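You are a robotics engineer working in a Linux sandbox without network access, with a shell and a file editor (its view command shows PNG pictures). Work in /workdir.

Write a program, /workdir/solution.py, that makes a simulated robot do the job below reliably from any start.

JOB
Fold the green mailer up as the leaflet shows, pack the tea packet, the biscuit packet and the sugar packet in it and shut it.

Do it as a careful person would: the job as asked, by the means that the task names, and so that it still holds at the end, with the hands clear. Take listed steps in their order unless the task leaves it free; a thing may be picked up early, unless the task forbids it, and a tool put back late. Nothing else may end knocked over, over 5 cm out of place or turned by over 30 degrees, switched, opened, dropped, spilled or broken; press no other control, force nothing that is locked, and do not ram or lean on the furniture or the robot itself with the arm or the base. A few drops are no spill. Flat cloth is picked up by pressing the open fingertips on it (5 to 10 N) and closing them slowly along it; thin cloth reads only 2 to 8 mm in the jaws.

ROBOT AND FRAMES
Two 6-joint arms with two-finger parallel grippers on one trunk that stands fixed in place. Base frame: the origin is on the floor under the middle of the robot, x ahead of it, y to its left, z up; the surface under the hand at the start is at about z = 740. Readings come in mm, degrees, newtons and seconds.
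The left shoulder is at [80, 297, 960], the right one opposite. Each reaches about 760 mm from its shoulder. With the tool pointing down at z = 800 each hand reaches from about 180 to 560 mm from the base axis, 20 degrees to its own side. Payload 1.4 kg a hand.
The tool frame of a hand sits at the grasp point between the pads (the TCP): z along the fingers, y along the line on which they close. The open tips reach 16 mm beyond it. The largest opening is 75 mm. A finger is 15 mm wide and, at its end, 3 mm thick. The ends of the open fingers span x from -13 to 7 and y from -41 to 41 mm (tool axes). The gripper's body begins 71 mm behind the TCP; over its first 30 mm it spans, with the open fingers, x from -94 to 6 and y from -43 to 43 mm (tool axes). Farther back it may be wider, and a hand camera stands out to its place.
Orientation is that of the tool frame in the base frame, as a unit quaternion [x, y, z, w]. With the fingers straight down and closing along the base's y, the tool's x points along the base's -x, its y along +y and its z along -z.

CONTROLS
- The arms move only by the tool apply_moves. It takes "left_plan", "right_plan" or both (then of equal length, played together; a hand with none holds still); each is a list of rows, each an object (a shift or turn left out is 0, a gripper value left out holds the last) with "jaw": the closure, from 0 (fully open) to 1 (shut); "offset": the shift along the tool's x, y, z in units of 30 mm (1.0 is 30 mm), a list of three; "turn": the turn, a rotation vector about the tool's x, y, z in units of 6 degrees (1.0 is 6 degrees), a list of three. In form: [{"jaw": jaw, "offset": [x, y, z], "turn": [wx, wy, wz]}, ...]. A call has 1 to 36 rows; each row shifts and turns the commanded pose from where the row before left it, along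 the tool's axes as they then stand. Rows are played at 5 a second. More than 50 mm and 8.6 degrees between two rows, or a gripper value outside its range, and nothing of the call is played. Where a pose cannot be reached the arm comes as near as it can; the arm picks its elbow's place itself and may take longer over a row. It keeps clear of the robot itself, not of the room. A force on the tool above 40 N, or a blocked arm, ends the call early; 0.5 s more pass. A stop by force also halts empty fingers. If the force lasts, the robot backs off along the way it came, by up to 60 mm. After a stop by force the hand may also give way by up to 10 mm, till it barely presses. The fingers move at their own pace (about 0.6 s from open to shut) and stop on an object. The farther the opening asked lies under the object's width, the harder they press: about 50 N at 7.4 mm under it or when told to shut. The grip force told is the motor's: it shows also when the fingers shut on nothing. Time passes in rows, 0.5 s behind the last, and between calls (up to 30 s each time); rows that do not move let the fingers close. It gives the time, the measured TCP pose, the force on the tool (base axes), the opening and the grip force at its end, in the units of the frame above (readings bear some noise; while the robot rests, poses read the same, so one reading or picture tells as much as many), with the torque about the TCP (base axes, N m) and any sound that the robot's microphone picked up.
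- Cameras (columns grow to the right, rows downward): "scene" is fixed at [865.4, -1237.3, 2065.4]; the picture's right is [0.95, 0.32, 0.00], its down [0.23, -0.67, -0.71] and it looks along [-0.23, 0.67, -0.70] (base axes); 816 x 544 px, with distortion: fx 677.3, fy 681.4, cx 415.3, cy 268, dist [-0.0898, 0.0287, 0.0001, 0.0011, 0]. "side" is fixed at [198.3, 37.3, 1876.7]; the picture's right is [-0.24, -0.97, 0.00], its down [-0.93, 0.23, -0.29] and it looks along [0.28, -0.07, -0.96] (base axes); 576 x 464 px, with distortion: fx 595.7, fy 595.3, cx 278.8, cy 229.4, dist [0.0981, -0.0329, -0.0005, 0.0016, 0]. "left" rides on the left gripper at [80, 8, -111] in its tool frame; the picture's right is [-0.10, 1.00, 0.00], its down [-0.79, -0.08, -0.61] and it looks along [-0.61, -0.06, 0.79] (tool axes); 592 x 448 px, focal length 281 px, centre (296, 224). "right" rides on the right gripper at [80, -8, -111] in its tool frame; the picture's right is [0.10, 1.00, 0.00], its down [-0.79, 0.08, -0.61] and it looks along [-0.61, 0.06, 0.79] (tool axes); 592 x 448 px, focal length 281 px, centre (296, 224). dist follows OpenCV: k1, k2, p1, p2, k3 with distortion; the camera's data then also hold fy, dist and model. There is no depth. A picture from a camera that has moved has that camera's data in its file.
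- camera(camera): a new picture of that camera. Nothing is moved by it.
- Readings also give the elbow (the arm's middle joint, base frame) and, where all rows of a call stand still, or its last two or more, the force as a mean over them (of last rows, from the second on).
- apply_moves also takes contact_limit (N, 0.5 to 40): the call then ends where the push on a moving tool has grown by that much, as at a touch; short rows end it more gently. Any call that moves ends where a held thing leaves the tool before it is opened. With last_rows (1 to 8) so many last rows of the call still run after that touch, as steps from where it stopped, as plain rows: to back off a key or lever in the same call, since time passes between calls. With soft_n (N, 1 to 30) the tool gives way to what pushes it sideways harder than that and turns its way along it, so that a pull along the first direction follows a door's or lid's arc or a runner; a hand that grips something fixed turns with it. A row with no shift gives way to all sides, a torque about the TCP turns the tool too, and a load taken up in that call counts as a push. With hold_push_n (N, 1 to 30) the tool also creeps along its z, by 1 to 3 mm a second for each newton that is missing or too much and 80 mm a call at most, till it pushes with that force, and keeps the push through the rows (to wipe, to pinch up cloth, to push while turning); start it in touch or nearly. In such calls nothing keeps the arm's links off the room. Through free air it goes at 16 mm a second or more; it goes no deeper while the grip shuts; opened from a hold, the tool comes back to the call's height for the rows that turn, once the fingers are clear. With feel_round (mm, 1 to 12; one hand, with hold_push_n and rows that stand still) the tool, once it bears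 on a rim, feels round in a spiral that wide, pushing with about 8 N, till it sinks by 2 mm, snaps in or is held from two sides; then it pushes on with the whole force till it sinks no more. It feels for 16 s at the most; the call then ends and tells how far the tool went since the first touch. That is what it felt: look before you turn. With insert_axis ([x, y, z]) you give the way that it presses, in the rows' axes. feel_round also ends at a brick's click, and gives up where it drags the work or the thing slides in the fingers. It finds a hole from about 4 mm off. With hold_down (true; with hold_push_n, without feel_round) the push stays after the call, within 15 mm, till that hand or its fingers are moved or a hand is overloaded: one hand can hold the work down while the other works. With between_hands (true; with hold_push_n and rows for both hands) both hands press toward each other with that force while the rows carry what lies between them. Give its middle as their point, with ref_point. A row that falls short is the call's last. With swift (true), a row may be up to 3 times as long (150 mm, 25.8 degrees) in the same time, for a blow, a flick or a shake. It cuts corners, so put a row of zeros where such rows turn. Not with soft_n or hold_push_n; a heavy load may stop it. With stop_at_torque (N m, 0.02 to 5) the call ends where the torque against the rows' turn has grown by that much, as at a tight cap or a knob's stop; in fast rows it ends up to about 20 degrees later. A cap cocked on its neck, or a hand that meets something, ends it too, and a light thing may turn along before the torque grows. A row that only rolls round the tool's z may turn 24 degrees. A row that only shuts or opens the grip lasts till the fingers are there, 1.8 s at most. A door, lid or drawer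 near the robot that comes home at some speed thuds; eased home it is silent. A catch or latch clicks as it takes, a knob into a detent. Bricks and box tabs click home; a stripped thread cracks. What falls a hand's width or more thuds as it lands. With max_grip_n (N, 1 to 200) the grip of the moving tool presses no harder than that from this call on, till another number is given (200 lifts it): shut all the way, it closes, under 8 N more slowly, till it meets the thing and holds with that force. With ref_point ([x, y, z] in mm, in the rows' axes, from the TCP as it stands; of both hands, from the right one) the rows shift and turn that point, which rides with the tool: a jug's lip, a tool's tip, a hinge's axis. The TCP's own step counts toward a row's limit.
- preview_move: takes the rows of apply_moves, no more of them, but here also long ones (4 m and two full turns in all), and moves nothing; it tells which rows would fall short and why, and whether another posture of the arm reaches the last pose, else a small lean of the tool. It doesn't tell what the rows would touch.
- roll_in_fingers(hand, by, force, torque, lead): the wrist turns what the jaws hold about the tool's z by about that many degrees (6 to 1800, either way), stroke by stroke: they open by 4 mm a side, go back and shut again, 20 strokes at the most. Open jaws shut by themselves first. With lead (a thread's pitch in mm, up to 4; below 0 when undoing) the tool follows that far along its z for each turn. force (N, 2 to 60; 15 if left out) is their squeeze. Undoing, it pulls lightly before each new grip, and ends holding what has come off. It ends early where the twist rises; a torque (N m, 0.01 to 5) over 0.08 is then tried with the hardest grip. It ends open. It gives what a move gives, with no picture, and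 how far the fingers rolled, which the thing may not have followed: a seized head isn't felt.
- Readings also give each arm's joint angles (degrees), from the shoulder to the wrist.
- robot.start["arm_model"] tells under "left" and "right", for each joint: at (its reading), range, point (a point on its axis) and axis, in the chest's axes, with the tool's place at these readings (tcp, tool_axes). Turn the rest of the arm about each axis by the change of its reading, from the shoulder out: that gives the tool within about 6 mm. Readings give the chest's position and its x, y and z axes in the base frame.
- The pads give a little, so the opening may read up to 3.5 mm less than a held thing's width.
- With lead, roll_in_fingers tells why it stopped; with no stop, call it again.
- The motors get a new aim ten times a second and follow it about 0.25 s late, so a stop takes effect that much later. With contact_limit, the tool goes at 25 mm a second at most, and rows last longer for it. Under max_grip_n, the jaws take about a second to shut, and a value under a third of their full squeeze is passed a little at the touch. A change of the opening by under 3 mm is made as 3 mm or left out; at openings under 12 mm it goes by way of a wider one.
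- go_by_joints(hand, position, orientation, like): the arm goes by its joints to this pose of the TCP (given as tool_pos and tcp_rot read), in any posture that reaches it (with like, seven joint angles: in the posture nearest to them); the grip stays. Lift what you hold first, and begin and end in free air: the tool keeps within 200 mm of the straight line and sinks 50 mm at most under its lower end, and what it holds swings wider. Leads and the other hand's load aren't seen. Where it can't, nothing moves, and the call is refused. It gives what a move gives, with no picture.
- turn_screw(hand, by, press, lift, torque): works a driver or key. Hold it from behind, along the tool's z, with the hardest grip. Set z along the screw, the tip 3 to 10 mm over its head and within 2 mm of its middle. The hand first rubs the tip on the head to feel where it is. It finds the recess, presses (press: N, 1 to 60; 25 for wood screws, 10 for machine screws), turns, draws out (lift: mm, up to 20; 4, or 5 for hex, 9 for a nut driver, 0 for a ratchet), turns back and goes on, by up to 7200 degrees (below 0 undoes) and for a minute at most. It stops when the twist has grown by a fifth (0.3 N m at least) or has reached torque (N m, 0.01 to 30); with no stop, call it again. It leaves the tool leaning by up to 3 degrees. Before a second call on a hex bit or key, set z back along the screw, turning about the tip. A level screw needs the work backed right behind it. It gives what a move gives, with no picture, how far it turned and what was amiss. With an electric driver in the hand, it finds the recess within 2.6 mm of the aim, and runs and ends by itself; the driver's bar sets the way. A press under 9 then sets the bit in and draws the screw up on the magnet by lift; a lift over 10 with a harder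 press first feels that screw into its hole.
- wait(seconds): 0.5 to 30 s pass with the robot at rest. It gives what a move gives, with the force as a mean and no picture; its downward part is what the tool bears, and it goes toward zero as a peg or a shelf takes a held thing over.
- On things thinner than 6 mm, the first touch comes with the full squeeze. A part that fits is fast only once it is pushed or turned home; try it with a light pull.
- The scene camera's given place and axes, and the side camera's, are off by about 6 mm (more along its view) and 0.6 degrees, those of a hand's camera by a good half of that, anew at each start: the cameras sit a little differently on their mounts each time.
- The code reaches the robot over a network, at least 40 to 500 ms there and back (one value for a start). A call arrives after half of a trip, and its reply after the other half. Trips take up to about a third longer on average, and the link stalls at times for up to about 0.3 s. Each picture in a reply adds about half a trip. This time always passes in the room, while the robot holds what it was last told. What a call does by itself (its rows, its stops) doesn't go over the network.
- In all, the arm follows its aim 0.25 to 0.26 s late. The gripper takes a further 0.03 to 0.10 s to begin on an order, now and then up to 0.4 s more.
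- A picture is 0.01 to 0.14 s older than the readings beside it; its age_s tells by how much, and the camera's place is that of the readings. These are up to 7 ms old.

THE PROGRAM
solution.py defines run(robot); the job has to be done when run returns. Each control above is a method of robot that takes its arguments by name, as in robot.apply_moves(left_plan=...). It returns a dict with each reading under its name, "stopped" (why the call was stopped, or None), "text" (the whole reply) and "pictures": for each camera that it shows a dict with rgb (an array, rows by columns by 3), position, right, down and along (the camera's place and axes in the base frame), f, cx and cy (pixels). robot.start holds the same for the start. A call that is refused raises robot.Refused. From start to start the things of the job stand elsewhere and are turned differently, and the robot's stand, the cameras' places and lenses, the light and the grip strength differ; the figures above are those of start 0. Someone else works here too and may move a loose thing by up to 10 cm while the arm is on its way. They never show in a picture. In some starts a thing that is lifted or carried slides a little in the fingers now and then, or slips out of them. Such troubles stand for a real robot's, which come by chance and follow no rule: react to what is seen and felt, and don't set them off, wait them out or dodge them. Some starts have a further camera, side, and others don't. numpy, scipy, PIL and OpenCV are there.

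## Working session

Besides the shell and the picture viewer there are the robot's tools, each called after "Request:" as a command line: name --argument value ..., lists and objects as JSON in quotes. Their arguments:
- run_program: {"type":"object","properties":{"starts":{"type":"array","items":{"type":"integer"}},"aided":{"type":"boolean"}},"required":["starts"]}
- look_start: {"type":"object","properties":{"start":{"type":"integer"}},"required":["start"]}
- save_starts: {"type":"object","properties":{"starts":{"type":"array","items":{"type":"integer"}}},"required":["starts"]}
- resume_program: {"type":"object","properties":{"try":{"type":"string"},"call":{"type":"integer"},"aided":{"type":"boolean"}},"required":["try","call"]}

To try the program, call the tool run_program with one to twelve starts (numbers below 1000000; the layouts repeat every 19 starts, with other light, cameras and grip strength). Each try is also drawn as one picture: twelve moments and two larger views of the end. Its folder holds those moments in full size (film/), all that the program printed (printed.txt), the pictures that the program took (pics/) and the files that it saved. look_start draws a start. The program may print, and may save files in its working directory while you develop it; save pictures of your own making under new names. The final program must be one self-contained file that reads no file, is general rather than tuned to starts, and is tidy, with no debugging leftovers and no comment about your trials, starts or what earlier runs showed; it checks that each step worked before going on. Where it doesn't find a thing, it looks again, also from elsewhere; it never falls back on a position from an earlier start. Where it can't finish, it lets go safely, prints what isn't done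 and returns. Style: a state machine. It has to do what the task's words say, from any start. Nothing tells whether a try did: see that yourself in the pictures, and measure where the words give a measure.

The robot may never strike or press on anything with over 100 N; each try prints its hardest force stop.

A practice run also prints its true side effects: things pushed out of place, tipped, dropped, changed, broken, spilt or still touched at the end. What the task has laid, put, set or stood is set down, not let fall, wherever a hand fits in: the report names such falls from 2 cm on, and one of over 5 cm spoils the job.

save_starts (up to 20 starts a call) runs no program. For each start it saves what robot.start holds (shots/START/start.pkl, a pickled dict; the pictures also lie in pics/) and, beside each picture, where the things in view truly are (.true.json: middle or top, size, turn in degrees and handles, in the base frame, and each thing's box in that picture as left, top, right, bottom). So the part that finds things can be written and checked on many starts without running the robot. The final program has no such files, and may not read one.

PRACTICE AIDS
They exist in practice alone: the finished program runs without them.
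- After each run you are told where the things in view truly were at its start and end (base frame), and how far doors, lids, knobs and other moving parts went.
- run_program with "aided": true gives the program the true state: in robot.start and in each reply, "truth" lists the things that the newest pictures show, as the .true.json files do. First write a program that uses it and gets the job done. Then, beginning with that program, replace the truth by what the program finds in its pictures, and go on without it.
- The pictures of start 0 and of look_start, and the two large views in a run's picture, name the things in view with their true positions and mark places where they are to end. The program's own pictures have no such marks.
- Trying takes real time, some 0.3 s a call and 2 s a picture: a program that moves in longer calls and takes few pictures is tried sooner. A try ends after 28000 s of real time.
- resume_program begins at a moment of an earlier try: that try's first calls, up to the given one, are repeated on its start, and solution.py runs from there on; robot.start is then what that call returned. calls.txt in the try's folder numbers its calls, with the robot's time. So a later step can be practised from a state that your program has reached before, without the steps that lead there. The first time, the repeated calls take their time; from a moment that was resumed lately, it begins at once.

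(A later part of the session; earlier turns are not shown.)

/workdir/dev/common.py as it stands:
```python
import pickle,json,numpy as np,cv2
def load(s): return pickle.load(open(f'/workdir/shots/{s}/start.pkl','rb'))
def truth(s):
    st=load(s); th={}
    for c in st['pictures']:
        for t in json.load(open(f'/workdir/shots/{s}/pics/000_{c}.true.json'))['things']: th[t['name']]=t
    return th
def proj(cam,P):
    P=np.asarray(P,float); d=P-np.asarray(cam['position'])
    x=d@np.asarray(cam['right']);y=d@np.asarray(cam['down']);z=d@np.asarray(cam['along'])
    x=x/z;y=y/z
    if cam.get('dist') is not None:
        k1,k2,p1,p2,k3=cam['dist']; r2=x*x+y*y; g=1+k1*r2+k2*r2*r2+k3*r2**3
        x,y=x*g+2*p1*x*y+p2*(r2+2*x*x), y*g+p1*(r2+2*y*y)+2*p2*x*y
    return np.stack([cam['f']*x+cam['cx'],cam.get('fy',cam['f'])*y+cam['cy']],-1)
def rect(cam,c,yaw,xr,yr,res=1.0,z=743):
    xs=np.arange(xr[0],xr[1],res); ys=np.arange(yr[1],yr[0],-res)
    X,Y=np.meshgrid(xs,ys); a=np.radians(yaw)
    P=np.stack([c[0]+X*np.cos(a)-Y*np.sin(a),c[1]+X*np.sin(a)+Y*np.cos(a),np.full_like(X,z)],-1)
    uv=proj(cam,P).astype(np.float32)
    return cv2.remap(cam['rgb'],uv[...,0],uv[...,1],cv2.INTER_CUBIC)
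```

```bash
cd /workdir; cat dev/steps.py; python3 -c "
import sys; sys.path.insert(0,'dev')
import common,json
print(json.dumps(common.truth(12),indent=0)[:4500])"
```

```text
from bot import *
from model import frames
L,R='left','right'; H=(L,R)
OTHER={L:R,R:L}; NONE=np.zeros(3)
ROOM=Frame([0,0,740],rz(-90))
def up(p,dz): return np.array(p,float)+[0,0,dz]
def on(panel,xyz,**angles):
    Rm,t=frames(angles)[panel]; return Rm@np.array(xyz,float)+t,Rm
def go(b,h,way,**kw): return b.move(**{h:way},**kw)
def tip(b,h,pad=0,box=None): a=b.arm[h]; return (box or b.box).of(h,a.here(a.goal.force),pad)
def raised(a,dz): return a._replace(p=a.p+[0,0,dz],force=NONE)
def rise(b,hs,z=130,w=None):
    ways={}
    for h in ([hs] if isinstance(hs,str) else hs):
        g=b.arm[h].goal; dz=max(0,z-b.box.of(h,g)[2]); ways[h]=[raised(g,0),raised(g,dz)._replace(w=g.w if w is None else w)]
    b.move(**ways,step=40)
def press(b,h,xyz,o,force,w=0,pad=0,above=40):
    box=b.box; A=lambda p,f=0:box.aim(h,p,o,w,(0,0,-f),pad); xyz=up(xyz,clearance(o,w,pad))
    go(b,h,A(up(xyz,above)),step=40,turn=8)
    go(b,h,[A(up(xyz,6)),A(up(xyz,-2))],step=12)
    go(b,h,A(xyz,force),tag='press')
def pry(b,h,edge,radius,angle=70,push=14,o=(10,0,-90),w=40):
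    box=b.box; A=lambda p,f=NONE:box.aim(h,p,o,w,f,-1); x,y=edge; z=clearance(o,w,-1)
    go(b,h,A((x+10,y,30)),step=40,turn=8)
    go(b,h,[A((x+10,y,z+6)),A((x+10,y,z-3))],step=12)
    go(b,h,A((x+10,y,z),(0,0,-3))); z=tip(b,h,-1,box)[2]
    g=OTHER[h]; hold=b.arm[g].goal
    go(b,h,[A((x,y,z),(-2,0,-3))],step=5)
    b.move(**{h:A((x,y,z),(-push,0,-3)),g:hold._replace(force=hold.force+A(NONE,(push*.4,0,0)).force)}); x=tip(b,h,-1,box)[0]
    go(b,h,[A((x-radius*(1-cs(a)),y,z+radius*sn(a)),(-push*cs(a)-sn(a),0,cs(a)-push*sn(a))) for a in np.arange(3,angle+1,5)],step=5,tag='pry')
    b.move(**{h:[raised(b.arm[h].goal,0),A((x+5,y,radius+20))],g:hold},tag='off')
def grasps(h,c,yaw,w):
    out=[]
    for flip in (0,180):
        for t in range(-45,46,5):
            Rm=rz(yaw+flip)@ry(t)@np.diag([1.,-1,-1]); z=740+2+clearance(ry(t)@np.diag([1.,-1,-1]))
            a=Aim(np.array([*c[:2],z])-Rm@TIP,Rm,w,NONE); m=min(ik(h,a.p+[0,0,dz],a.R)[1] for dz in (0,90))
            out.append((min(m,15)-abs(t)*.2,a))
    return max(out,key=lambda x:x[0])
def lean(h,a,margin=14):
    t=a.p+a.R@TIP; axis=np.cross(unit([t[0]-60,t[1]-300*SIDE[h],0]),[0,0,1])
    for d in range(0,46,3):
        Rm=rotv(axis*np.radians(d))@a.R
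        if ik(h,t-Rm@TIP,Rm)[1]>margin: break
    return a._replace(p=t-Rm@TIP,R=Rm)
def shut(b,h,w,force=200):
    go(b,h,b.arm[h].goal._replace(w=w),opts={'max_grip_n':force})
    for _ in range(4):
        w0=b.arm[h].w; b.wait(.5)
        if abs(b.arm[h].w-w0)<.5: break
    return b.arm[h].w
def park(b,name,spot):
    c,yaw,size=b.mem[name]; h=L if c[1]>0 else R; m,a=grasps(h,c,yaw,min(75,size[1]+24)); print('grasp',m)
    go(b,h,raised(a,90),step=40,turn=8); go(b,h,[raised(a,20),a],tag='down',hold=1)
    print(shut(b,h,size[1]-10,25)); a=b.arm[h].goal
    t=max((Aim(np.array([*spot,a.p[2]])+rz(d)@np.r_[(a.p-c)[:2],0],rz(d)@a.R,a.w,NONE) for d in (-yaw,180-yaw)),key=lambda t:ik(h,t.p,t.R)[1])
    go(b,h,[raised(a,25),raised(t,25),raised(t,10),t],step=35,turn=8,tag='set'); shut(b,h,75); go(b,h,raised(t._replace(w=75),120),step=40); print(b.mem[name])
def heading(box): return np.degrees(np.arctan2(box.B[1,0],box.B[0,0]))
def drag(b,centre,yaw,force=9):
    c0,B0=b.box.c,b.box.B; turn=np.clip((yaw-heading(b.box)+180)%360-180,-60,60)
    m0=c0+B0@[0,40,0]; m1=np.array([*centre,740.])+rz(yaw)@[0,40,0]
    def A(h,u,z,f=0):
        fr=Frame(m0+(m1-m0)*u,rz(-90)); d=turn*(u-.5); m=-SIDE[h]
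        return fr.aim(h,(105*cs(d),105*m*sn(d),z+2),(30,-50,-45),0,(0,0,-f))
    b.move(**{h:A(h,0,60) for h in H},step=40,turn=8)
    b.move(**{h:[A(h,0,10),A(h,0,1)] for h in H},step=12)
    def way(h):
        out=[A(h,0,3,force)]
        for u in np.linspace(0,1,9)[1:]:
            a=A(h,u,3,force); v=a.p-A(h,u-.05,3).p; out.append(a._replace(force=a.force+.6*force*v/max(np.linalg.norm(v),.5)))
        return out
    b.move(**{h:way(h) for h in H},step=12,tag='drag',hold=1); rise(b,H,60); b.angles()
def against(b,h,panel,xy,ang,o,force,w=0,pad=0,gap=0,side=0,box=None):
    p,Rm=on(panel,(*xy,3*side),**ang); n=Rm[:,2]*(1-2*side)
    return (box or b.box).aim(h,p-n*(clearance(o,w,pad,n)+gap),o,w,n*force,pad)
def mixo(a,c,u): u=np.clip(u,0,1); return tuple(np.array(a,float)*(1-u)+np.array(c,float)*u)
def world(b,h,tilt,az,roll):
    m=-SIDE[h]; return rz(-m*(heading(b.box)+90))@tool(tilt,az,roll)
def flipped(box,al):
    Rm=rx(-al); piv=np.array([0,59,1.5]); return Frame(box.c+box.B@(piv-Rm@piv),box.B@Rm)
def ear_up(b):
    hold=world(b,L,20,-20,-20)
    b.move(left=b.box.aim(L,(55,-92,60),hold),right=b.box.aim(R,(154,-92,60),(10,0,-90),40),step=40,turn=8)
    press(b,L,(55,-92,3),hold,22)
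    pry(b,R,(144,-92),54)
    rise(b,L,40); b.save('e')
FORK=(62,-70,-90)
def enter(b,x):
    o=FORK; w=60; box=b.box; z=clearance(o,w,-1); A=lambda p,f=NONE:box.aim(R,p,o,w,f,-1)
    go(b,R,[A((140,-140,60)),A((140,-138,z+8))],step=35,turn=8)
    go(b,R,A((140,-136,z-3),(0,0,-2)),step=6); z=tip(b,R,-1,box)[2]+2
    go(b,R,A((140,-136,z)))
    go(b,R,A((128,-116,z)),step=6,tag='under')
    go(b,R,A((x,-118,z+1),(-3,0,0)),step=8,tag='in')
def flip(b):
    press(b,L,(30,104,3),(50,45,-60),15); enter(b,100); box=b.box; w=60
    def S(al,f,y=-100,w=w,x=100,o=FORK):
        fr=flipped(box,al); n=box.B.T@fr.B[:,2]; p=box.B.T@(fr.c+fr.B@[x,y,0]-box.c)
        return box.aim(R,p-n*clearance(o,w,-1,n),o,w,n*f,-1)
    go(b,R,[S(5,1,-116),S(15,2,-108),S(25,2.5)]+[S(a,2.7) for a in (40,55,70,85,100,110,117)],step=14,tag='flip')
    b.wait(8); b.angles()
    go(b,R,[S(a,f) for a,f in ((105,1),(90,0),(75,0),(60,0),(48,0))],step=15,tag='ease')
    def T(al,w,y=-100):
        o=mixo(FORK,(45,-75,-90),al/55); fr=flipped(box,al); p=box.B.T@(fr.c+fr.B@[70,y,1.5]-box.c); p[2]=max(p[2],clearance(o,w)+8)
        return box.aim(R,p,o,w)
    go(b,R,[S(48,0,x=70),T(56,60,-95)],step=12,tag='fork'); go(b,R,T(56,25,-95),hold=2)
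    g=b.arm[L].goal; go(b,L,[raised(g,0),box.aim(L,(120,130,50),(50,40,-60)),box.aim(L,(230,130,100),(45,20,-70))],tag='away')
    go(b,R,[T(a,25) for a in (45,30,15,5)],step=12,tag='topple')
    go(b,R,T(5,25,-145),tag='out'); b.save('t')
def back(b):
    box=b.box; o=(55,-85,-90); push=world(b,L,58,1,-138); A=lambda p:box.aim(R,p,o)
    b.move(right=[box.aim(R,(75,-135,65),(48,-75,-90),25),A((20,-60,50))],left=box.aim(L,(195,150,80),world(b,L,55,-8,-125)),step=40,turn=8)
    press(b,R,(0,-31,3),o,13,above=25); box=b.box
    def S(t,f,x=55):
        a=against(b,L,'lid',(x,143),{'back':t,'lid':min(0,(142-t)*1.8)},world(b,L,np.interp(t,(90,150),(58,48)),1,-138),0,box=box)
        return a._replace(force=against(b,L,'back',(x,120),{'back':t},push,f,box=box).force)
    go(b,L,[box.aim(L,(130,142,66),push),S(42,0,75),S(45,0)],step=15,tag='behind')
    for ts in ((55,70,85),(100,115),(130,140),(150,158),(164,170)): go(b,L,[S(t,np.interp(t,(45,130,142,170),(0,5.5,6,10))) for t in ts],step=10,tag='sweep'); b.pic('scene',f'b{ts[-1]}')
    b.wait(15); b.angles()
    go(b,L,[S(t,f) for t,f in ((155,6),(140,3.5),(120,1.5),(100,0),(80,0))],step=15,tag='ease')
    go(b,L,[box.aim(L,(175,115,95),push),box.aim(L,(225,50,110),(35,0,-60))],tag='off')
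    g=b.arm[R].goal; go(b,R,[raised(g,0),A((60,-100,60))]); b.save('k')
def front(b):
    press(b,L,(15,0,3),(25,-10,10),19,above=90); enter(b,92); box=b.box; w=60
    S=lambda t,f,x,y=-111,o=FORK,w=w:against(b,R,'front',(x,y),{'front':t},o,f,w,-1,box=box)
    go(b,R,[S(t,min(5,t/4),90,min(-111,-118+t/4)) for t in (10,20,30,45,60,75,88)],step=10,tag='sweep')
    o=(50,-75,-90); go(b,R,[S(t,0,90) for t in (70,50,30)],step=15,tag='ease')
    P=lambda y,w:b.box.aim(R,on('front',(92,y,1.5),front=40)[0],(50,-86,-90),w)
    go(b,R,P(-105,50),step=12,tag='fork'); print(shut(b,R,0,25)); b.angles(); shut(b,R,44)
    go(b,R,[P(-150,44),S(28,0,60,-150,o,44)],step=15,tag='out'); go(b,R,S(28,0,45,-145,o,0),hold=2)
    rise(b,L,30); press(b,L,(15,24,3),(35,-12,0),14,above=20); b.save('f1')
def sweep(b,h,ways,tag='sweep',step=12,share=.8):
    g=OTHER[h]; hold=b.arm[g].goal; base=hold.force*[0,0,1]
    for way in ways:
        f=way[-1].force*[1,1,0]; p0=b.arm[h].goal; n=max(1,int(sum(np.ceil(np.linalg.norm(y.p-x.p)/step) for x,y in zip([p0]+way,way)))); f0=b.arm[g].goal.force
        b.move(**{h:way,g:[hold._replace(force=f0+(base-share*f-f0)*(k+1)/n) for k in range(n)]},step=step,tag=tag)
def front2(b,o=(55,-75,-90)):
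    box=b.box; S=lambda t,f,y=-119:against(b,R,'front',(15,y),{'front':t},o,f,box=box)
    sweep(b,R,[[S(t,np.clip((t-38)/10.5,0,7.5)+max(0,t-146)/5) for t in ts] for ts in ((32,45,60),(75,90),(105,120),(132,146),(152,))])
    b.pic('scene','s140'); b.wait(25); b.angles()
    sweep(b,R,[[S(t,f) for t,f in ((130,3),(110,1),(90,0),(72,0))]],step=15,tag='back')
    go(b,R,box.aim(R,(60,-110,130),(40,-60,-90)),tag='off'); rise(b,L,120); b.save('f2')
def wall_aim(box,h,x,angle,r=52,w=30,force=NONE,lift=0,tilt=0,lean=None):
    p,Rm=on('front',(x,-59-r,1.5),front=angle)
    return box.aim(h,up(p,lift),rx(90-(angle if lean is None else lean))@tool(tilt,0,0),w,force)
def slide(b,centre,yaw,h=R,x=35):
    box=b.box; t=b.ang.get('front',87); A=lambda fr,**k:wall_aim(fr,h,x,t,lean=90,r=47,**k)
    g=OTHER[h]; go(b,g,ROOM.aim(g,(290,330,190),(15,0,-60)),step=40,turn=8)
    go(b,h,A(box,w=44,lift=70),step=40,turn=8); go(b,h,A(box,w=44),step=15,tag='straddle',hold=1)
    print(shut(b,h,0,20)); d=(yaw-heading(box)+180)%360-180; c=np.array([*centre,740.])
    go(b,h,[A(Frame(box.c+(c-box.c)*u,rz(d*u)@box.B),w=0) for u in np.linspace(0,1,7)[1:]],step=10,turn=4,tag='slide',hold=2)
    shut(b,h,30); rise(b,h,130); b.angles()
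EARS={'fear':((0,(45,-45,-120)),(30,(45,-30,-120)),(60,(45,-15,-120))),'bear':((0,(48,-12,-85)),(30,(50,-12,-90)),(60,(55,-15,-90)),(90,(60,-30,-90)),(120,(65,-30,-90)))}
def tween(table,t): return tuple(np.interp(t,[k for k,_ in table],[v[i] for _,v in table]) for i in range(3))
def ear(b,h,name,top=135,wait=5):
    box=b.box; s=-1 if name=='fear' else 1; wall={'fear':'front','bear':'back'}[name]; t0=b.ang.get(wall,85); e0=min(0,b.ang.get(name+h[0].upper(),0))
    def S(t,f,gap=0,x=131,lean=None):
        a=against(b,h,name+'R',(x,s*81),{wall:np.interp(t,(10,75),(t0,93)),name+'R':t},tween(EARS[name],t),f,gap=gap,box=box)
        return a._replace(force=a.force-[0,0,f*np.interp(t,(70,130),(0,.9))])
    a=S(e0,0,10); far=S(e0,0,10,165)
    go(b,h,[box.aim(h,(170,s*20 if s>0 else -75,95),EARS[name][0][1]),raised(far,30),far],step=30,turn=8); b.settle(h,3)
    go(b,h,a,tag='behind'); b.settle(h)
    sweep(b,h,[[S(t,.3+t/42) for t in ts] for ts in ((0,15,30,45),(60,75,90),(105,120,top))],step=10)
    b.pic('scene',name+h); b.wait(wait); b.angles()
    sweep(b,h,[[S(t,f) for t,f in ((120,1.5),(105,.5),(85,0),(65,0))]+[S(65,0,20)]],step=15,tag='ease')
    go(b,h,box.aim(h,(165,s*25,95),tween(EARS[name],70)),step=30,tag='up')
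def ears(b,h):
    g=OTHER[h]; go(b,h,b.box.aim(h,(170,-80,130),EARS['fear'][0][1]),step=40,turn=8)
    press(b,g,(20,0,3),(20,0,0),20,above=110)
    ear(b,h,'fear'); ear(b,h,'bear'); rise(b,g,130); b.save('ears'+h[0])
def leaning(tilt,back): return rx(back)@tool(tilt,0,-90)
def wall_pose(c1,beta): return dict(outerR=c1,topR=beta/2,innerR=beta/2)
ROLL=((38,15,55,64,0),(52,20,52,64,1),(66,25,45,64,1.5),(80,33,38,64,2),(90,45,30,64,2.5),(90,65,20,64,3),(90,85,16,64,3.5),(90,105,14,64,4),(90,120,11,54,4),(90,135,7,42,4),(90,150,2,31,4),(90,165,0,20,4),(90,178,0,11,4))
def roll_aim(b,h,c1,beta,tilt,w,f,box,gap=0,y=6,r=45,down=.4):
    a=against(b,h,'innerR',(173+r,y),wall_pose(c1,beta),leaning(tilt,np.interp(c1,(20,60),(18,34))),f,w,1,gap,box=box)
    if f and beta<=60: a=a._replace(force=a.force-[0,0,f*down])
    if beta>60: a=a._replace(force=box.aim(h,NONE,(0,0,0),force=(-np.interp(beta,(60,105,135,178),(2.5,2,3,4)),0,-np.interp(beta,(60,90,135,178),(2,4,4.5,3)))).force)
    return a

RAISE=((0,22,50,.5),(8,28,48,1),(22,32,45,1.2),(38,36,42,1.2),(52,40,40,1.5),(66,44,36,2),(80,47,33,2),(90,50,30,2.5))
def pry_side(b,h,w=36):
    box=b.box; o=(10,0,-90); A=lambda p,f=NONE:box.aim(h,p,o,w,f,-1); x,y=245,0; z=clearance(o,w,-1)
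    go(b,h,A((x+12,y,40)),step=40,turn=8)
    go(b,h,[A((x+12,y,z+6)),A((x+12,y,z-3))],step=12)
    go(b,h,A((x+12,y,z),(0,0,-3))); b.mem['floor']=tip(b,h,-1,box)[2]-z; z+=b.mem['floor']
    go(b,h,[A((x,y,z),(-2,0,-3))],step=5)
    sweep(b,h,[[A((x,y,z),(-9,0,-3))]],tag='edge'); d=tip(b,h,-1,box)-[x,y,0]; d[1]=0
    def E(beta,n,t):
        p,Rm=on('innerR',(245,y,0),**wall_pose(0,beta)); return box.aim(h,p+d,(np.interp(beta,(20,70),(10,-5)),0,-90),w,-n*Rm[:,0]+t*Rm[:,2],-1)
    sweep(b,h,[[E(t,9,1.5+t/50) for t in ts] for ts in ((3,7,12,18,24,30),(37,44,51),(58,65,72))],step=8,tag='pry'); b.wait(2)
    sweep(b,h,[[E(t,n,0) for t,n in ((60,5),(45,3),(30,1),(25,0))]+[A((268,y,45))]],step=15,tag='free')
def raise_side(b,h,w=36):
    box=b.box; y=0; o=(50,0,-90); z=clearance(o,w,-1)+b.mem['floor']+3; A=lambda x,dz=0:box.aim(h,(x,y,z+dz),o,w,pad=-1)
    go(b,h,[A(268,20),A(260)],step=25,turn=8); b.settle(h); go(b,h,A(226),step=10,tag='under')
    S=lambda c1,beta,tilt,f:against(b,h,'innerR',(221,y),wall_pose(c1,beta),leaning(tilt,np.interp(c1,(8,60),(0,15))),f,w,-1,box=box)
    sweep(b,h,[[S(*k) for k in RAISE[i:j]] for i,j in ((0,3),(3,6),(6,8))],step=9)
    b.pic('scene','up'+h); b.wait(4); b.angles()
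    sweep(b,h,[[S(*k) for k in ((70,38,36,0),(50,26,42,0),(38,15,48,0))]],step=15,tag='ease')
    a=b.arm[h].goal; go(b,h,[a._replace(p=a.p-45*a.R[:,2]),box.aim(h,(250,-12,100),leaning(55,18),64,pad=1)],tag='off')
def roll_side(b,h):
    box=b.box; S=lambda k,**kw:roll_aim(b,h,*k,box,**kw); a=S(ROLL[0])
    go(b,h,[box.aim(h,(228,-12,80),leaning(55,18),64,pad=1),a],step=25,tag='behind')
    for i,j in ((1,4),(4,6),(6,8),(8,10),(10,12),(12,13)):
        sweep(b,h,[[S(k) for k in ROLL[i:j]]],step=7); b.pic('scene',f'roll{j}{h[0]}')
    print(shut(b,h,0,30)); b.angles()
def gather(b,h,force=10):
    box=b.box; A=lambda y,z,roll,f=NONE:box.aim(h,(72,y,z),(60,-5,roll),70,f)
    go(b,h,[box.aim(h,(130,-15,140),(45,-15,0),70),A(0,95,8)],step=35,turn=8); go(b,h,A(-3,80,8),step=12); b.settle(h)
    for s in (1,-1):
        go(b,h,[A(-3*s,80,8*s),A(-3*s,68,8*s),A(-3*s,69,8*s,(0,0,-force))],step=8,tag='on ear'); go(b,h,A(4*s,68,8*s,(0,1.5*s,-force)),step=3,hold=2,tag='draw')
        if s>0: go(b,h,[A(4,69,8),A(4,82,8)],tag='off')
    b.pic('scene','gather')

def tilted(box,g,pitch,roll):
    m=-SIDE[g]; Rm=rx(-pitch)@ry(m*roll); piv=np.array([93*m,59,0.]); return Frame(box.c+box.B@(piv-Rm@piv),box.B@Rm)
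SIDEWAY=((20,8,55,0,1),(28,12,55,30,1.2),(38,15,55,64,1.2),(52,18,52,64,1.2),(66,22,45,64,1.5),(80,28,38,64,2),(90,40,30,64,3.2),(90,52,25,64,3),(90,68,20,64,3),(90,85,16,64,3.5),(90,105,14,64,4),(90,120,10,64,4),(90,135,5,64,4),(90,150,0,56,4))
def take_front(b,g,x=45,tilt=36):
    box=b.box; t=b.ang.get('front',87); A=lambda fr,t=t,**k:wall_aim(fr,g,x,t,lean=90,r=42,tilt=tilt,**k)
    go(b,g,A(box,w=44,lift=80),step=40,turn=8); go(b,g,A(box,w=44),step=15,tag='straddle',hold=1)
    print(shut(b,g,0,40)); return A
def draw_back(b,h,force=10,w=60):
    box=b.box; A=lambda y,z,f=NONE:box.aim(h,(72,y,z),(60,-5,-8),w,f); above=box.aim(h,(120,-15,135),(45,-15,0),w)
    go(b,h,[above,A(2,100)],step=35,turn=8); go(b,h,A(8,86),step=12); b.settle(h)
    go(b,h,[A(8,70),A(8,70,(0,0,-force))],step=8,tag='on ear'); go(b,h,A(-5,68,(0,-2,-force)),step=3,hold=2,tag='draw')
    go(b,h,[A(-5,69),A(-5,88),above],tag='off')
def take_side(b,g):
    box=b.box; A=lambda fr,t=0,w=0,lift=0,force=NONE:fr.aim(g,(90,-5,42+lift),leaning(0,22),w,np.array(force)*[0,0,1])
    go(b,g,A(box,w=40,lift=80),step=40,turn=8); go(b,g,A(box,w=40),step=15,tag='straddle',hold=1)
    print(shut(b,g,0,40)); return A
def side(b,h,first=True):
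    g=OTHER[h]; box=b.box; o=leaning(55,18); E=lambda x,z:box.aim(h,(x,6,z),o,0)
    go(b,h,E(285,90),step=40,turn=8)
    A=take_front(b,g) if first else take_side(b,g); T=lambda u:A(tilted(box,g,5*u*first,(10 if first else 12)*u),89,w=0)
    go(b,g,[T(0),T(.5),T(1)],step=10,turn=3,tag='tilt'); b.pic('scene','tilt'+h)
    go(b,h,[E(280,28),E(255,25),E(212,25)],step=15,tag='under'); b.pic('scene','under'+h)
    go(b,g,[T(.5),T(0),A(box,89,w=0,force=(0,0,-16 if first else -8))],step=10,turn=3,tag='lower')
    box=b.box; S=lambda k,r=45:roll_aim(b,h,*k,box,r=r)
    sweep(b,h,[[S(k) for k in SIDEWAY[i:j]] for i,j in ((0,3),(3,6))],step=7)
    if first:
        sweep(b,h,[[S((90,28,34,64,2.5))],[S(k[:4]+(0,)) for k in SIDEWAY[5:1:-1]]],step=12,tag='ears in')
        go(b,g,A(box,89,w=0)); shut(b,g,36); go(b,g,A(box,89,w=36,lift=60),tag='let go'); draw_back(b,g)
        b.pic('scene','half'+h); box=b.box; A=take_front(b,g); go(b,g,A(box,88,w=0,force=(0,0,-16)))
        sweep(b,h,[[S(k) for k in SIDEWAY[3:6]]],step=10)
    sweep(b,h,[[S(k) for k in SIDEWAY[6:8]]],step=7)
    way=[S(k[:4]+(k[4]*45/r,),r) for k,r in zip(SIDEWAY[8:14],(38,32,35,40,47,52))]
    sweep(b,h,[way[:2],way[2:4],way[4:]],step=7,share=.5)
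    b.pic('scene','roll'+h); P=lambda z,w,f:box.aim(h,(90,8,z),leaning(0,34),w,f)
    go(b,h,[P(28,44,(-2,0,-4)),P(25,30,(-2,0,-4))],step=4,hold=2,tag='in')
    go(b,g,b.arm[g].goal._replace(force=NONE)); shut(b,g,36); b.clicks=0
    print(shut(b,h,0,30)); rise(b,g,130); seat(b,h)
    rise(b,h,130); print(b.ang)
def seat(b,h):
    box=b.box; A=lambda f,y=0,back=34:box.aim(h,(90,8+y,21),leaning(0,back),0,(0,.1*f,-f))
    print(shut(b,h,0,4))
    for f in (24,30,34,36,36,38):
        go(b,h,[A(f),A(f,2),A(f,-2),A(f)],tag=f'down {f}',hold=2); print(b.ang['top'+h[0].upper()])
        if b.clicks>=2: break
    shut(b,h,30); go(b,h,A(0)._replace(w=30),tag='easy')
def pack(b,name,level,tilt=27):
    c,yaw,size=b.mem[name]; h=L if c[1]>0 else R; w=size[1]+20; T=ry(tilt)@np.diag([1.,-1,-1]); dz=2+clearance(T)
    a=max((Aim(np.array([*c[:2],740+dz])-rz(yaw+f)@T@TIP,rz(yaw+f)@T,w,NONE) for f in (0,180)),key=lambda a:ik(h,a.p,a.R)[1])
    go(b,h,raised(a,110),step=40,turn=8); go(b,h,[raised(a,25)]); b.settle(h); go(b,h,a,step=10,tag='down',hold=1)
    print(shut(b,h,0,12)); box=b.box; P=lambda x,y,z,w=0,f=NONE:box.aim(h,(x,y,z+dz),leaning(0,tilt),w,f)
    go(b,h,[raised(b.arm[h].goal,110),P(200,-25,110),P(60,-10,105),P(0,3,92)],step=35,turn=8,tag='over'); b.settle(h)
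    go(b,h,[P(0,3,level+12),P(0,3,level-1)],step=9,tag='set',hold=1); shut(b,h,size[1]+10); b.pic('scene'); print(b.mem[name])
    go(b,h,[P(0,0,100,size[1]+10),P(60,-20,130,size[1]+10),P(230,-60,150,size[1]+10)],step=30,tag='out')
def rest(b,h): go(b,h,[raised(b.arm[h].goal,max(0,140-b.box.of(h,b.arm[h].goal)[2])),ROOM.aim(h,(290,330,190),(15,0,-60))],step=40,turn=8)
WING=((0,58,0,.5),(10,58,0,2),(24,58,0,3.6),(42,60,0,3.4),(60,62,0,3),(77,64,40,2.8),(93,66,68,2.6),(108,68,68,2.6),(124,70,62,2.4),(138,70,48,2))
def hold_front(b,g,x=40,down=14):
    box=b.box; t=b.ang.get('front',89); A=lambda **k:wall_aim(box,g,x,t,lean=90,r=50,tilt=38,**k)
    go(b,g,A(w=32,lift=60),step=40,turn=8); b.settle(g,3); go(b,g,A(w=32),step=15,tag='straddle',hold=1)
    print(shut(b,g,0,50)); go(b,g,A(w=0,force=(0,0,-down))); return A
def let_go(b,g,w=32,lift=60):
    a=b.arm[g].goal._replace(force=NONE); go(b,g,a); shut(b,g,w); go(b,g,raised(a._replace(w=w),lift),step=30)
def wing(b,h,top=162,wait=3):
    g=OTHER[h]; lid=b.ang['lid']; back=b.ang['back']; go(b,h,b.box.aim(h,(200,70,170),(50,0,0)),step=40,turn=8)
    hold_front(b,g); box=b.box; name='wing'+h[0].upper()
    def S(t,tilt,w,f,gap=0,x=None):
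        return against(b,h,'wingR',(x or np.interp(t,(24,60),(134,129)),np.interp(t,(24,60),(189,196))),dict(back=back+np.interp(t,(0,10),(0,90.5-back)),lid=np.interp(t,(0,24,45,60,95,140),(lid,max(9,lid+7),8,6,2,-2)),wingR=t),(tilt,0,0),f,w,1,gap,box=box)
    go(b,h,[S(0,58,0,0,14,175),S(0,58,0,0,14)],step=25,tag='behind'); b.settle(h,3)
    sweep(b,h,[[S(*k) for k in WING[i:j]] for i,j in ((0,3),(3,4),(4,5),(5,7),(7,10))],step=9); b.pic('scene','w'+h)
    P=lambda x,t:box.aim(h,on('lid',(x,196,1.5+(82-x)*sn(t)/-cs(t)/2),back=90,lid=-2)[0],(70,0,0),3+(82-x)*sn(t)/-cs(t))
    go(b,h,[P(44,142),P(41,150),P(40,top)],step=3,hold=3,tag='pinch'); b.pic('scene','pinch'+h); b.wait(wait); b.angles()
    go(b,h,[P(41,148),S(135,70,52,.8),S(120,70,66,.3),S(100,68,68,0),S(85,66,68,0),S(85,66,68,0,50)],step=12,tag='ease'); b.pic('scene','rest'+h); b.angles()
    let_go(b,g)
def tuck_aim(box,h,t,lid,back,w=0,r=38,x=50,tilt=60,out=0,push=0,shear=0):
    p,Rm=on('tuck',(x+out*sn(tilt),246.5+r+out*cs(tilt),1.5),back=back,lid=lid,tuck=t); d=on('lid',(0,0,0),back=back,lid=lid)[1]
    return box.aim(h,p,rx(max(5,back+lid+t-90))@tool(tilt,0,0),w,-push*d[:,1]-shear*d[:,2])
def tuck(b,h=R,top=94,wait=20):
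    box=b.box; lid=b.ang['lid']; back=b.ang['back']; A=lambda t,l,**k:tuck_aim(box,h,t,l,back,**k)
    go(b,h,[box.aim(h,(200,40,200),rx(10)@tool(60,0,0),50),A(0,lid,w=50,out=55,r=20)],step=35,turn=8); b.settle(h,3); go(b,h,A(0,lid,w=50),step=15,tag='straddle',hold=1)
    go(b,h,A(0,lid+4,w=20)); print(shut(b,h,0,40))
    S=lambda t:A(t,np.interp(t,(0,24,50,94),(lid+5,10,4,-9)),push=5,shear=np.interp(t,(0,24,88),(0,.5,.8)))
    for ts in ((3,9,16,24),(36,48,60),(72,83,top)): go(b,h,[S(t) for t in ts],step=10,turn=4,tag='fold')
    b.pic('scene','tuck'); b.wait(wait); b.angles()
    go(b,h,[A(t,l,push=2) for t,l in ((80,-5),(66,-3),(54,-2))],tag='ease'); shut(b,h,30); go(b,h,A(54,-2,w=30,out=60),step=20,tag='out'); b.pic('scene','tuck2'); b.angles()
def close(b,h=R,x=10,r=46,rb=32):
    box=b.box; back=90.5; t0=b.ang['tuck']; l0=b.ang['lid']+b.ang['back']-90.5
    def S(lid,t,lean,w,f,gap=0):
        a=against(b,h,'tuck',(x,246.5+r),dict(back=back,lid=lid,tuck=t),rx(lean)@tool(np.interp(t,(55,100),(54,45)),0,0),0,w,1,gap,box=box); return a._replace(force=np.array([0,0,-f]))
    def W(lid,t=111,opening=0,lean=None,push=None):
        p,Rl=on('lid',(x,246.5-rb,0),back=back,lid=lid); d=p-on('tuck',(x,246.5+r,0),back=back,lid=lid,tuck=t)[0]; lean=np.degrees(np.arctan2(d[2],d[1])) if lean is None else lean
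        o=rx(lean)@tool(np.interp(lid,(8,40),(45,38)),0,0); w=opening or np.linalg.norm(d)+2; n=Rl[:,2]
        return box.aim(h,p-n*clearance(o,w,-1,n),o,w,np.interp(lid,(8,22,35),(.5,2,1.3))*n-np.interp(lid,(25,45,65),(4.5,2.5,1))*Rl[:,1] if push is None else (0,0,-push),-1)
    a=S(l0,t0,8,72,0,20)
    go(b,h,[a._replace(p=a.p+box.B@[-SIDE[h]*70,0,0]),a],step=30,turn=8,opts={'max_grip_n':10}); b.settle(h,3)
    go(b,h,S(l0,t0,8,72,0),tag='on tuck')
    for ks in (((l0+5,t0+4,6,72,1),(l0+10,t0+12,3,72,2)),((l0+12,76,0,72,2.6),(l0+10,88,-4,66,3)),((l0+8,100,-8,57,3.2),)): go(b,h,[S(*k) for k in ks],step=6,tag='fold'); b.pic('scene',f'c{ks[-1][1]:.0f}')
    go(b,h,W(l0+8),step=5,tag='wedge',hold=2); b.pic('scene','c1')
    for lids in ((16,24),(32,40),(48,56),(65,)): go(b,h,[W(l) for l in lids],step=7,turn=4,tag='lower'); b.pic('scene',f'l{lids[-1]}')
    go(b,h,[W(67,opening=50,lean=32,push=1.5),W(70,opening=60,lean=15,push=2)],step=6,tag='open'); b.pic('scene','c2')
    P=lambda lid,f:W(lid,opening=70,lean=12,push=f)
    go(b,h,[P(76,2),P(83,3),P(90,4),P(90,10)],step=6,tag='shut'); b.pic('scene','c3'); b.wait(30); b.angles()
    go(b,h,[P(90,0),raised(P(90,0),90)],tag='off'); b.wait(3); b.pic('scene','c4'); b.angles(); b.save('c')
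{
"green mailer": {
"name": "green mailer",
"centre": [
408.0,
50.0,
741.0
],
"size": [
186.0,
118.0,
3.0
],
"yaw": -90.0,
"tilt": 0,
"foot_top_z": [
740.0,
743.0
],
"box": [
248,
189,
325,
253
]
},
"tea packet": {
"name": "tea packet",
"centre": [
303.0,
476.0,
748.0
],
"size": [
92.0,
54.0,
17.0
],
"yaw": 45.0,
"tilt": 0,
"foot_top_z": [
740.0,
757.0
],
"box": [
124,
299,
168,
335
]
},
"green mailer inside": {
"name": "green mailer inside",
"top": [
412.0,
50.0,
743.0
],
"size": [
142.0,
91.0
],
"yaw": -90.0
},
"biscuit packet": {
"name": "biscuit packet",
"centre": [
433.0,
354.0,
748.0
],
"size": [
88.0,
48.0,
16.0
],
"yaw": -27.0,
"tilt": 0,
"foot_top_z": [
740.0,
756.0
]
},
"sugar packet": {
"name": "sugar packet",
"centre": [
297.0,
-202.0,
748.0
],
"size": [
72.0,
38.0,
16.0
],
"yaw": -116.0,
"tilt": 0,
"foot_top_z": [
740.0,
756.0
],
"box": [
379,
213,
408,
230
]
},
"green mailer right front ear": {
"name": "green mailer right front ear",
"centre": [
314.0,
-67.0,
741.0
],
"handles": [
[
318.0,
-87.0,
741.0
]
],
"moves": "turns",
"axis": [
-1.0,
0.0,
0.0
],
"pivot": [
312.0,
-40.0,
741.0
],
"now": -0.0,
"shut_open": [
90.0,
0.0
],
"box": [
334,
222,
357,
251
]
},
"green mailer front wall": {
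"name": "green mailer front wall",
"centre": [
313.0,
49.0,
741.0
],
"moves": "turns",
"axis": [
0.0,
1.0,
0.0
],
"pivot": [
349.0,
50.0,
741.0
],
"now": -0.0,
"shut_open": [
90.0,
0.0
],
"box": [
265,
229,
340,
278
]
},
"green mailer right outer wall": {
"name": "green mailer right outer wall",
"centre": [
408.0,
-80.0,
741.0
],
"moves": "turns",
"axis": [
-1.0,
0.0,
0.0
],
"pivot": [
408.0,
-44.0,
741.0
],
"now": -0.0,
"shut_open": [
90.0,
0.0
],
"box": [
312,
187,
337,
225
]
},
"green mailer left inner wall": {
"name": "green mailer left inner wall",
"centre": [
407.0,
259.0,
741.0
],
"handles": [
[
407.0,
287.0,
741.0
]
],
"moves": "turns",
"axis": [
1.0,
0.0,
0.0
],
"pivot": [
407.0,
223.0,
741.0
],
"now": 0.0,
"shut_open": [
90.0,
0.0
],
"box": [
202,
225,
235,
272
]
},
"green mailer right wall top": {
"name": "green mailer right wall top",
"centre": [
408.0,
-120.0,
741.0
],
"moves": "turns",
"axis": [
-1.0,
0.0,
0.0
],
"pivot": [
408.0,
-117.0,
741.0
],
"now": 0.0,
"shut_open": [
90.0,
0.0
]
},
"green mailer left wall top": {
"name": "green mailer left wall top",
"centre": [
407.0,
220.0,
741.0
],
"moves": "turns",
"axis": [
1.0,
0.0,
0.0
],
"pivot": [
407.0,
216.0,
741.0
],
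"now": 0.0,
"shut_open": [
90.0,
0.0
],
"box": [
220,
225,
238,
263
]
},
"green mailer left front ear": {
"name": "green mailer left front ear",
"centre": [
313.0,
166.0,
741.0
],
"handles": [
[
317.0,
186.0,
741.0
]
],
"moves": "turns",
"axis": [
1.0,
0.0,
0.0
],
"pivot": [
311.0,
139.0,
741.0
],
"now": -0.0,
"shut_open": [
90.0,
0.0
],
"box": [
246,
254,
276,
280
]
},
"green mailer right inner wall": {
"name": "green mailer right inner wall",
"centre": [
408.0,
-159.0,
741.0
],
"handles": [
[
408.0,
-188.0,
741.0
]
],
"moves": "turns",
"axis": [
-1.0,
0.0,
0.0
],
"pivot": [
408.0,
-123.0,
741.0
],
"now": 0.0,
"shut_open": [
90.0,
0.0
],
"box": [
372,
193,
381,
206
]
},
"green mailer left outer wall": {
"name": "green mailer left outer wall",
"centre": [
407.0,
180.0,
741.0
],
"moves": "turns",
"axis": [
1.0,
0.0,
0.0
],
"pivot": [
407.0,
143.0,
741.0
],
"now": -0.0,
"shut_open": [
90.0,
0.0
],
"box": [
221,
213,
264,
264
]
},
"green mailer right back ear": {
"name": "green mailer right back ear",
"centre": [
502.0,
-66.0,
741.0
],
"handles": [
[
498.0,
-87.0,
741.0
]
],
"moves": "turns",
"axis": [
-1.0,
0.0,
0.0
],
"pivot": [
504.0,
-40.0,
741.0
],
"now": 0.0,
"shut_open": [
90.0,
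0.0
]
},
"green mailer back wall": {
"name": "green mailer back wall",
"centre": [
503.0,
50.0,
741.0
],
"moves": "turns",
"axis": [
0.0,
-1.0,
0.0
],
"pivot": [
467.0,
50.0,
741.0
],
"now": -0.0,
"shut_open": [
90.0,
0.0
],
"box": [
239,
166,
311,
213
]
}
}
```

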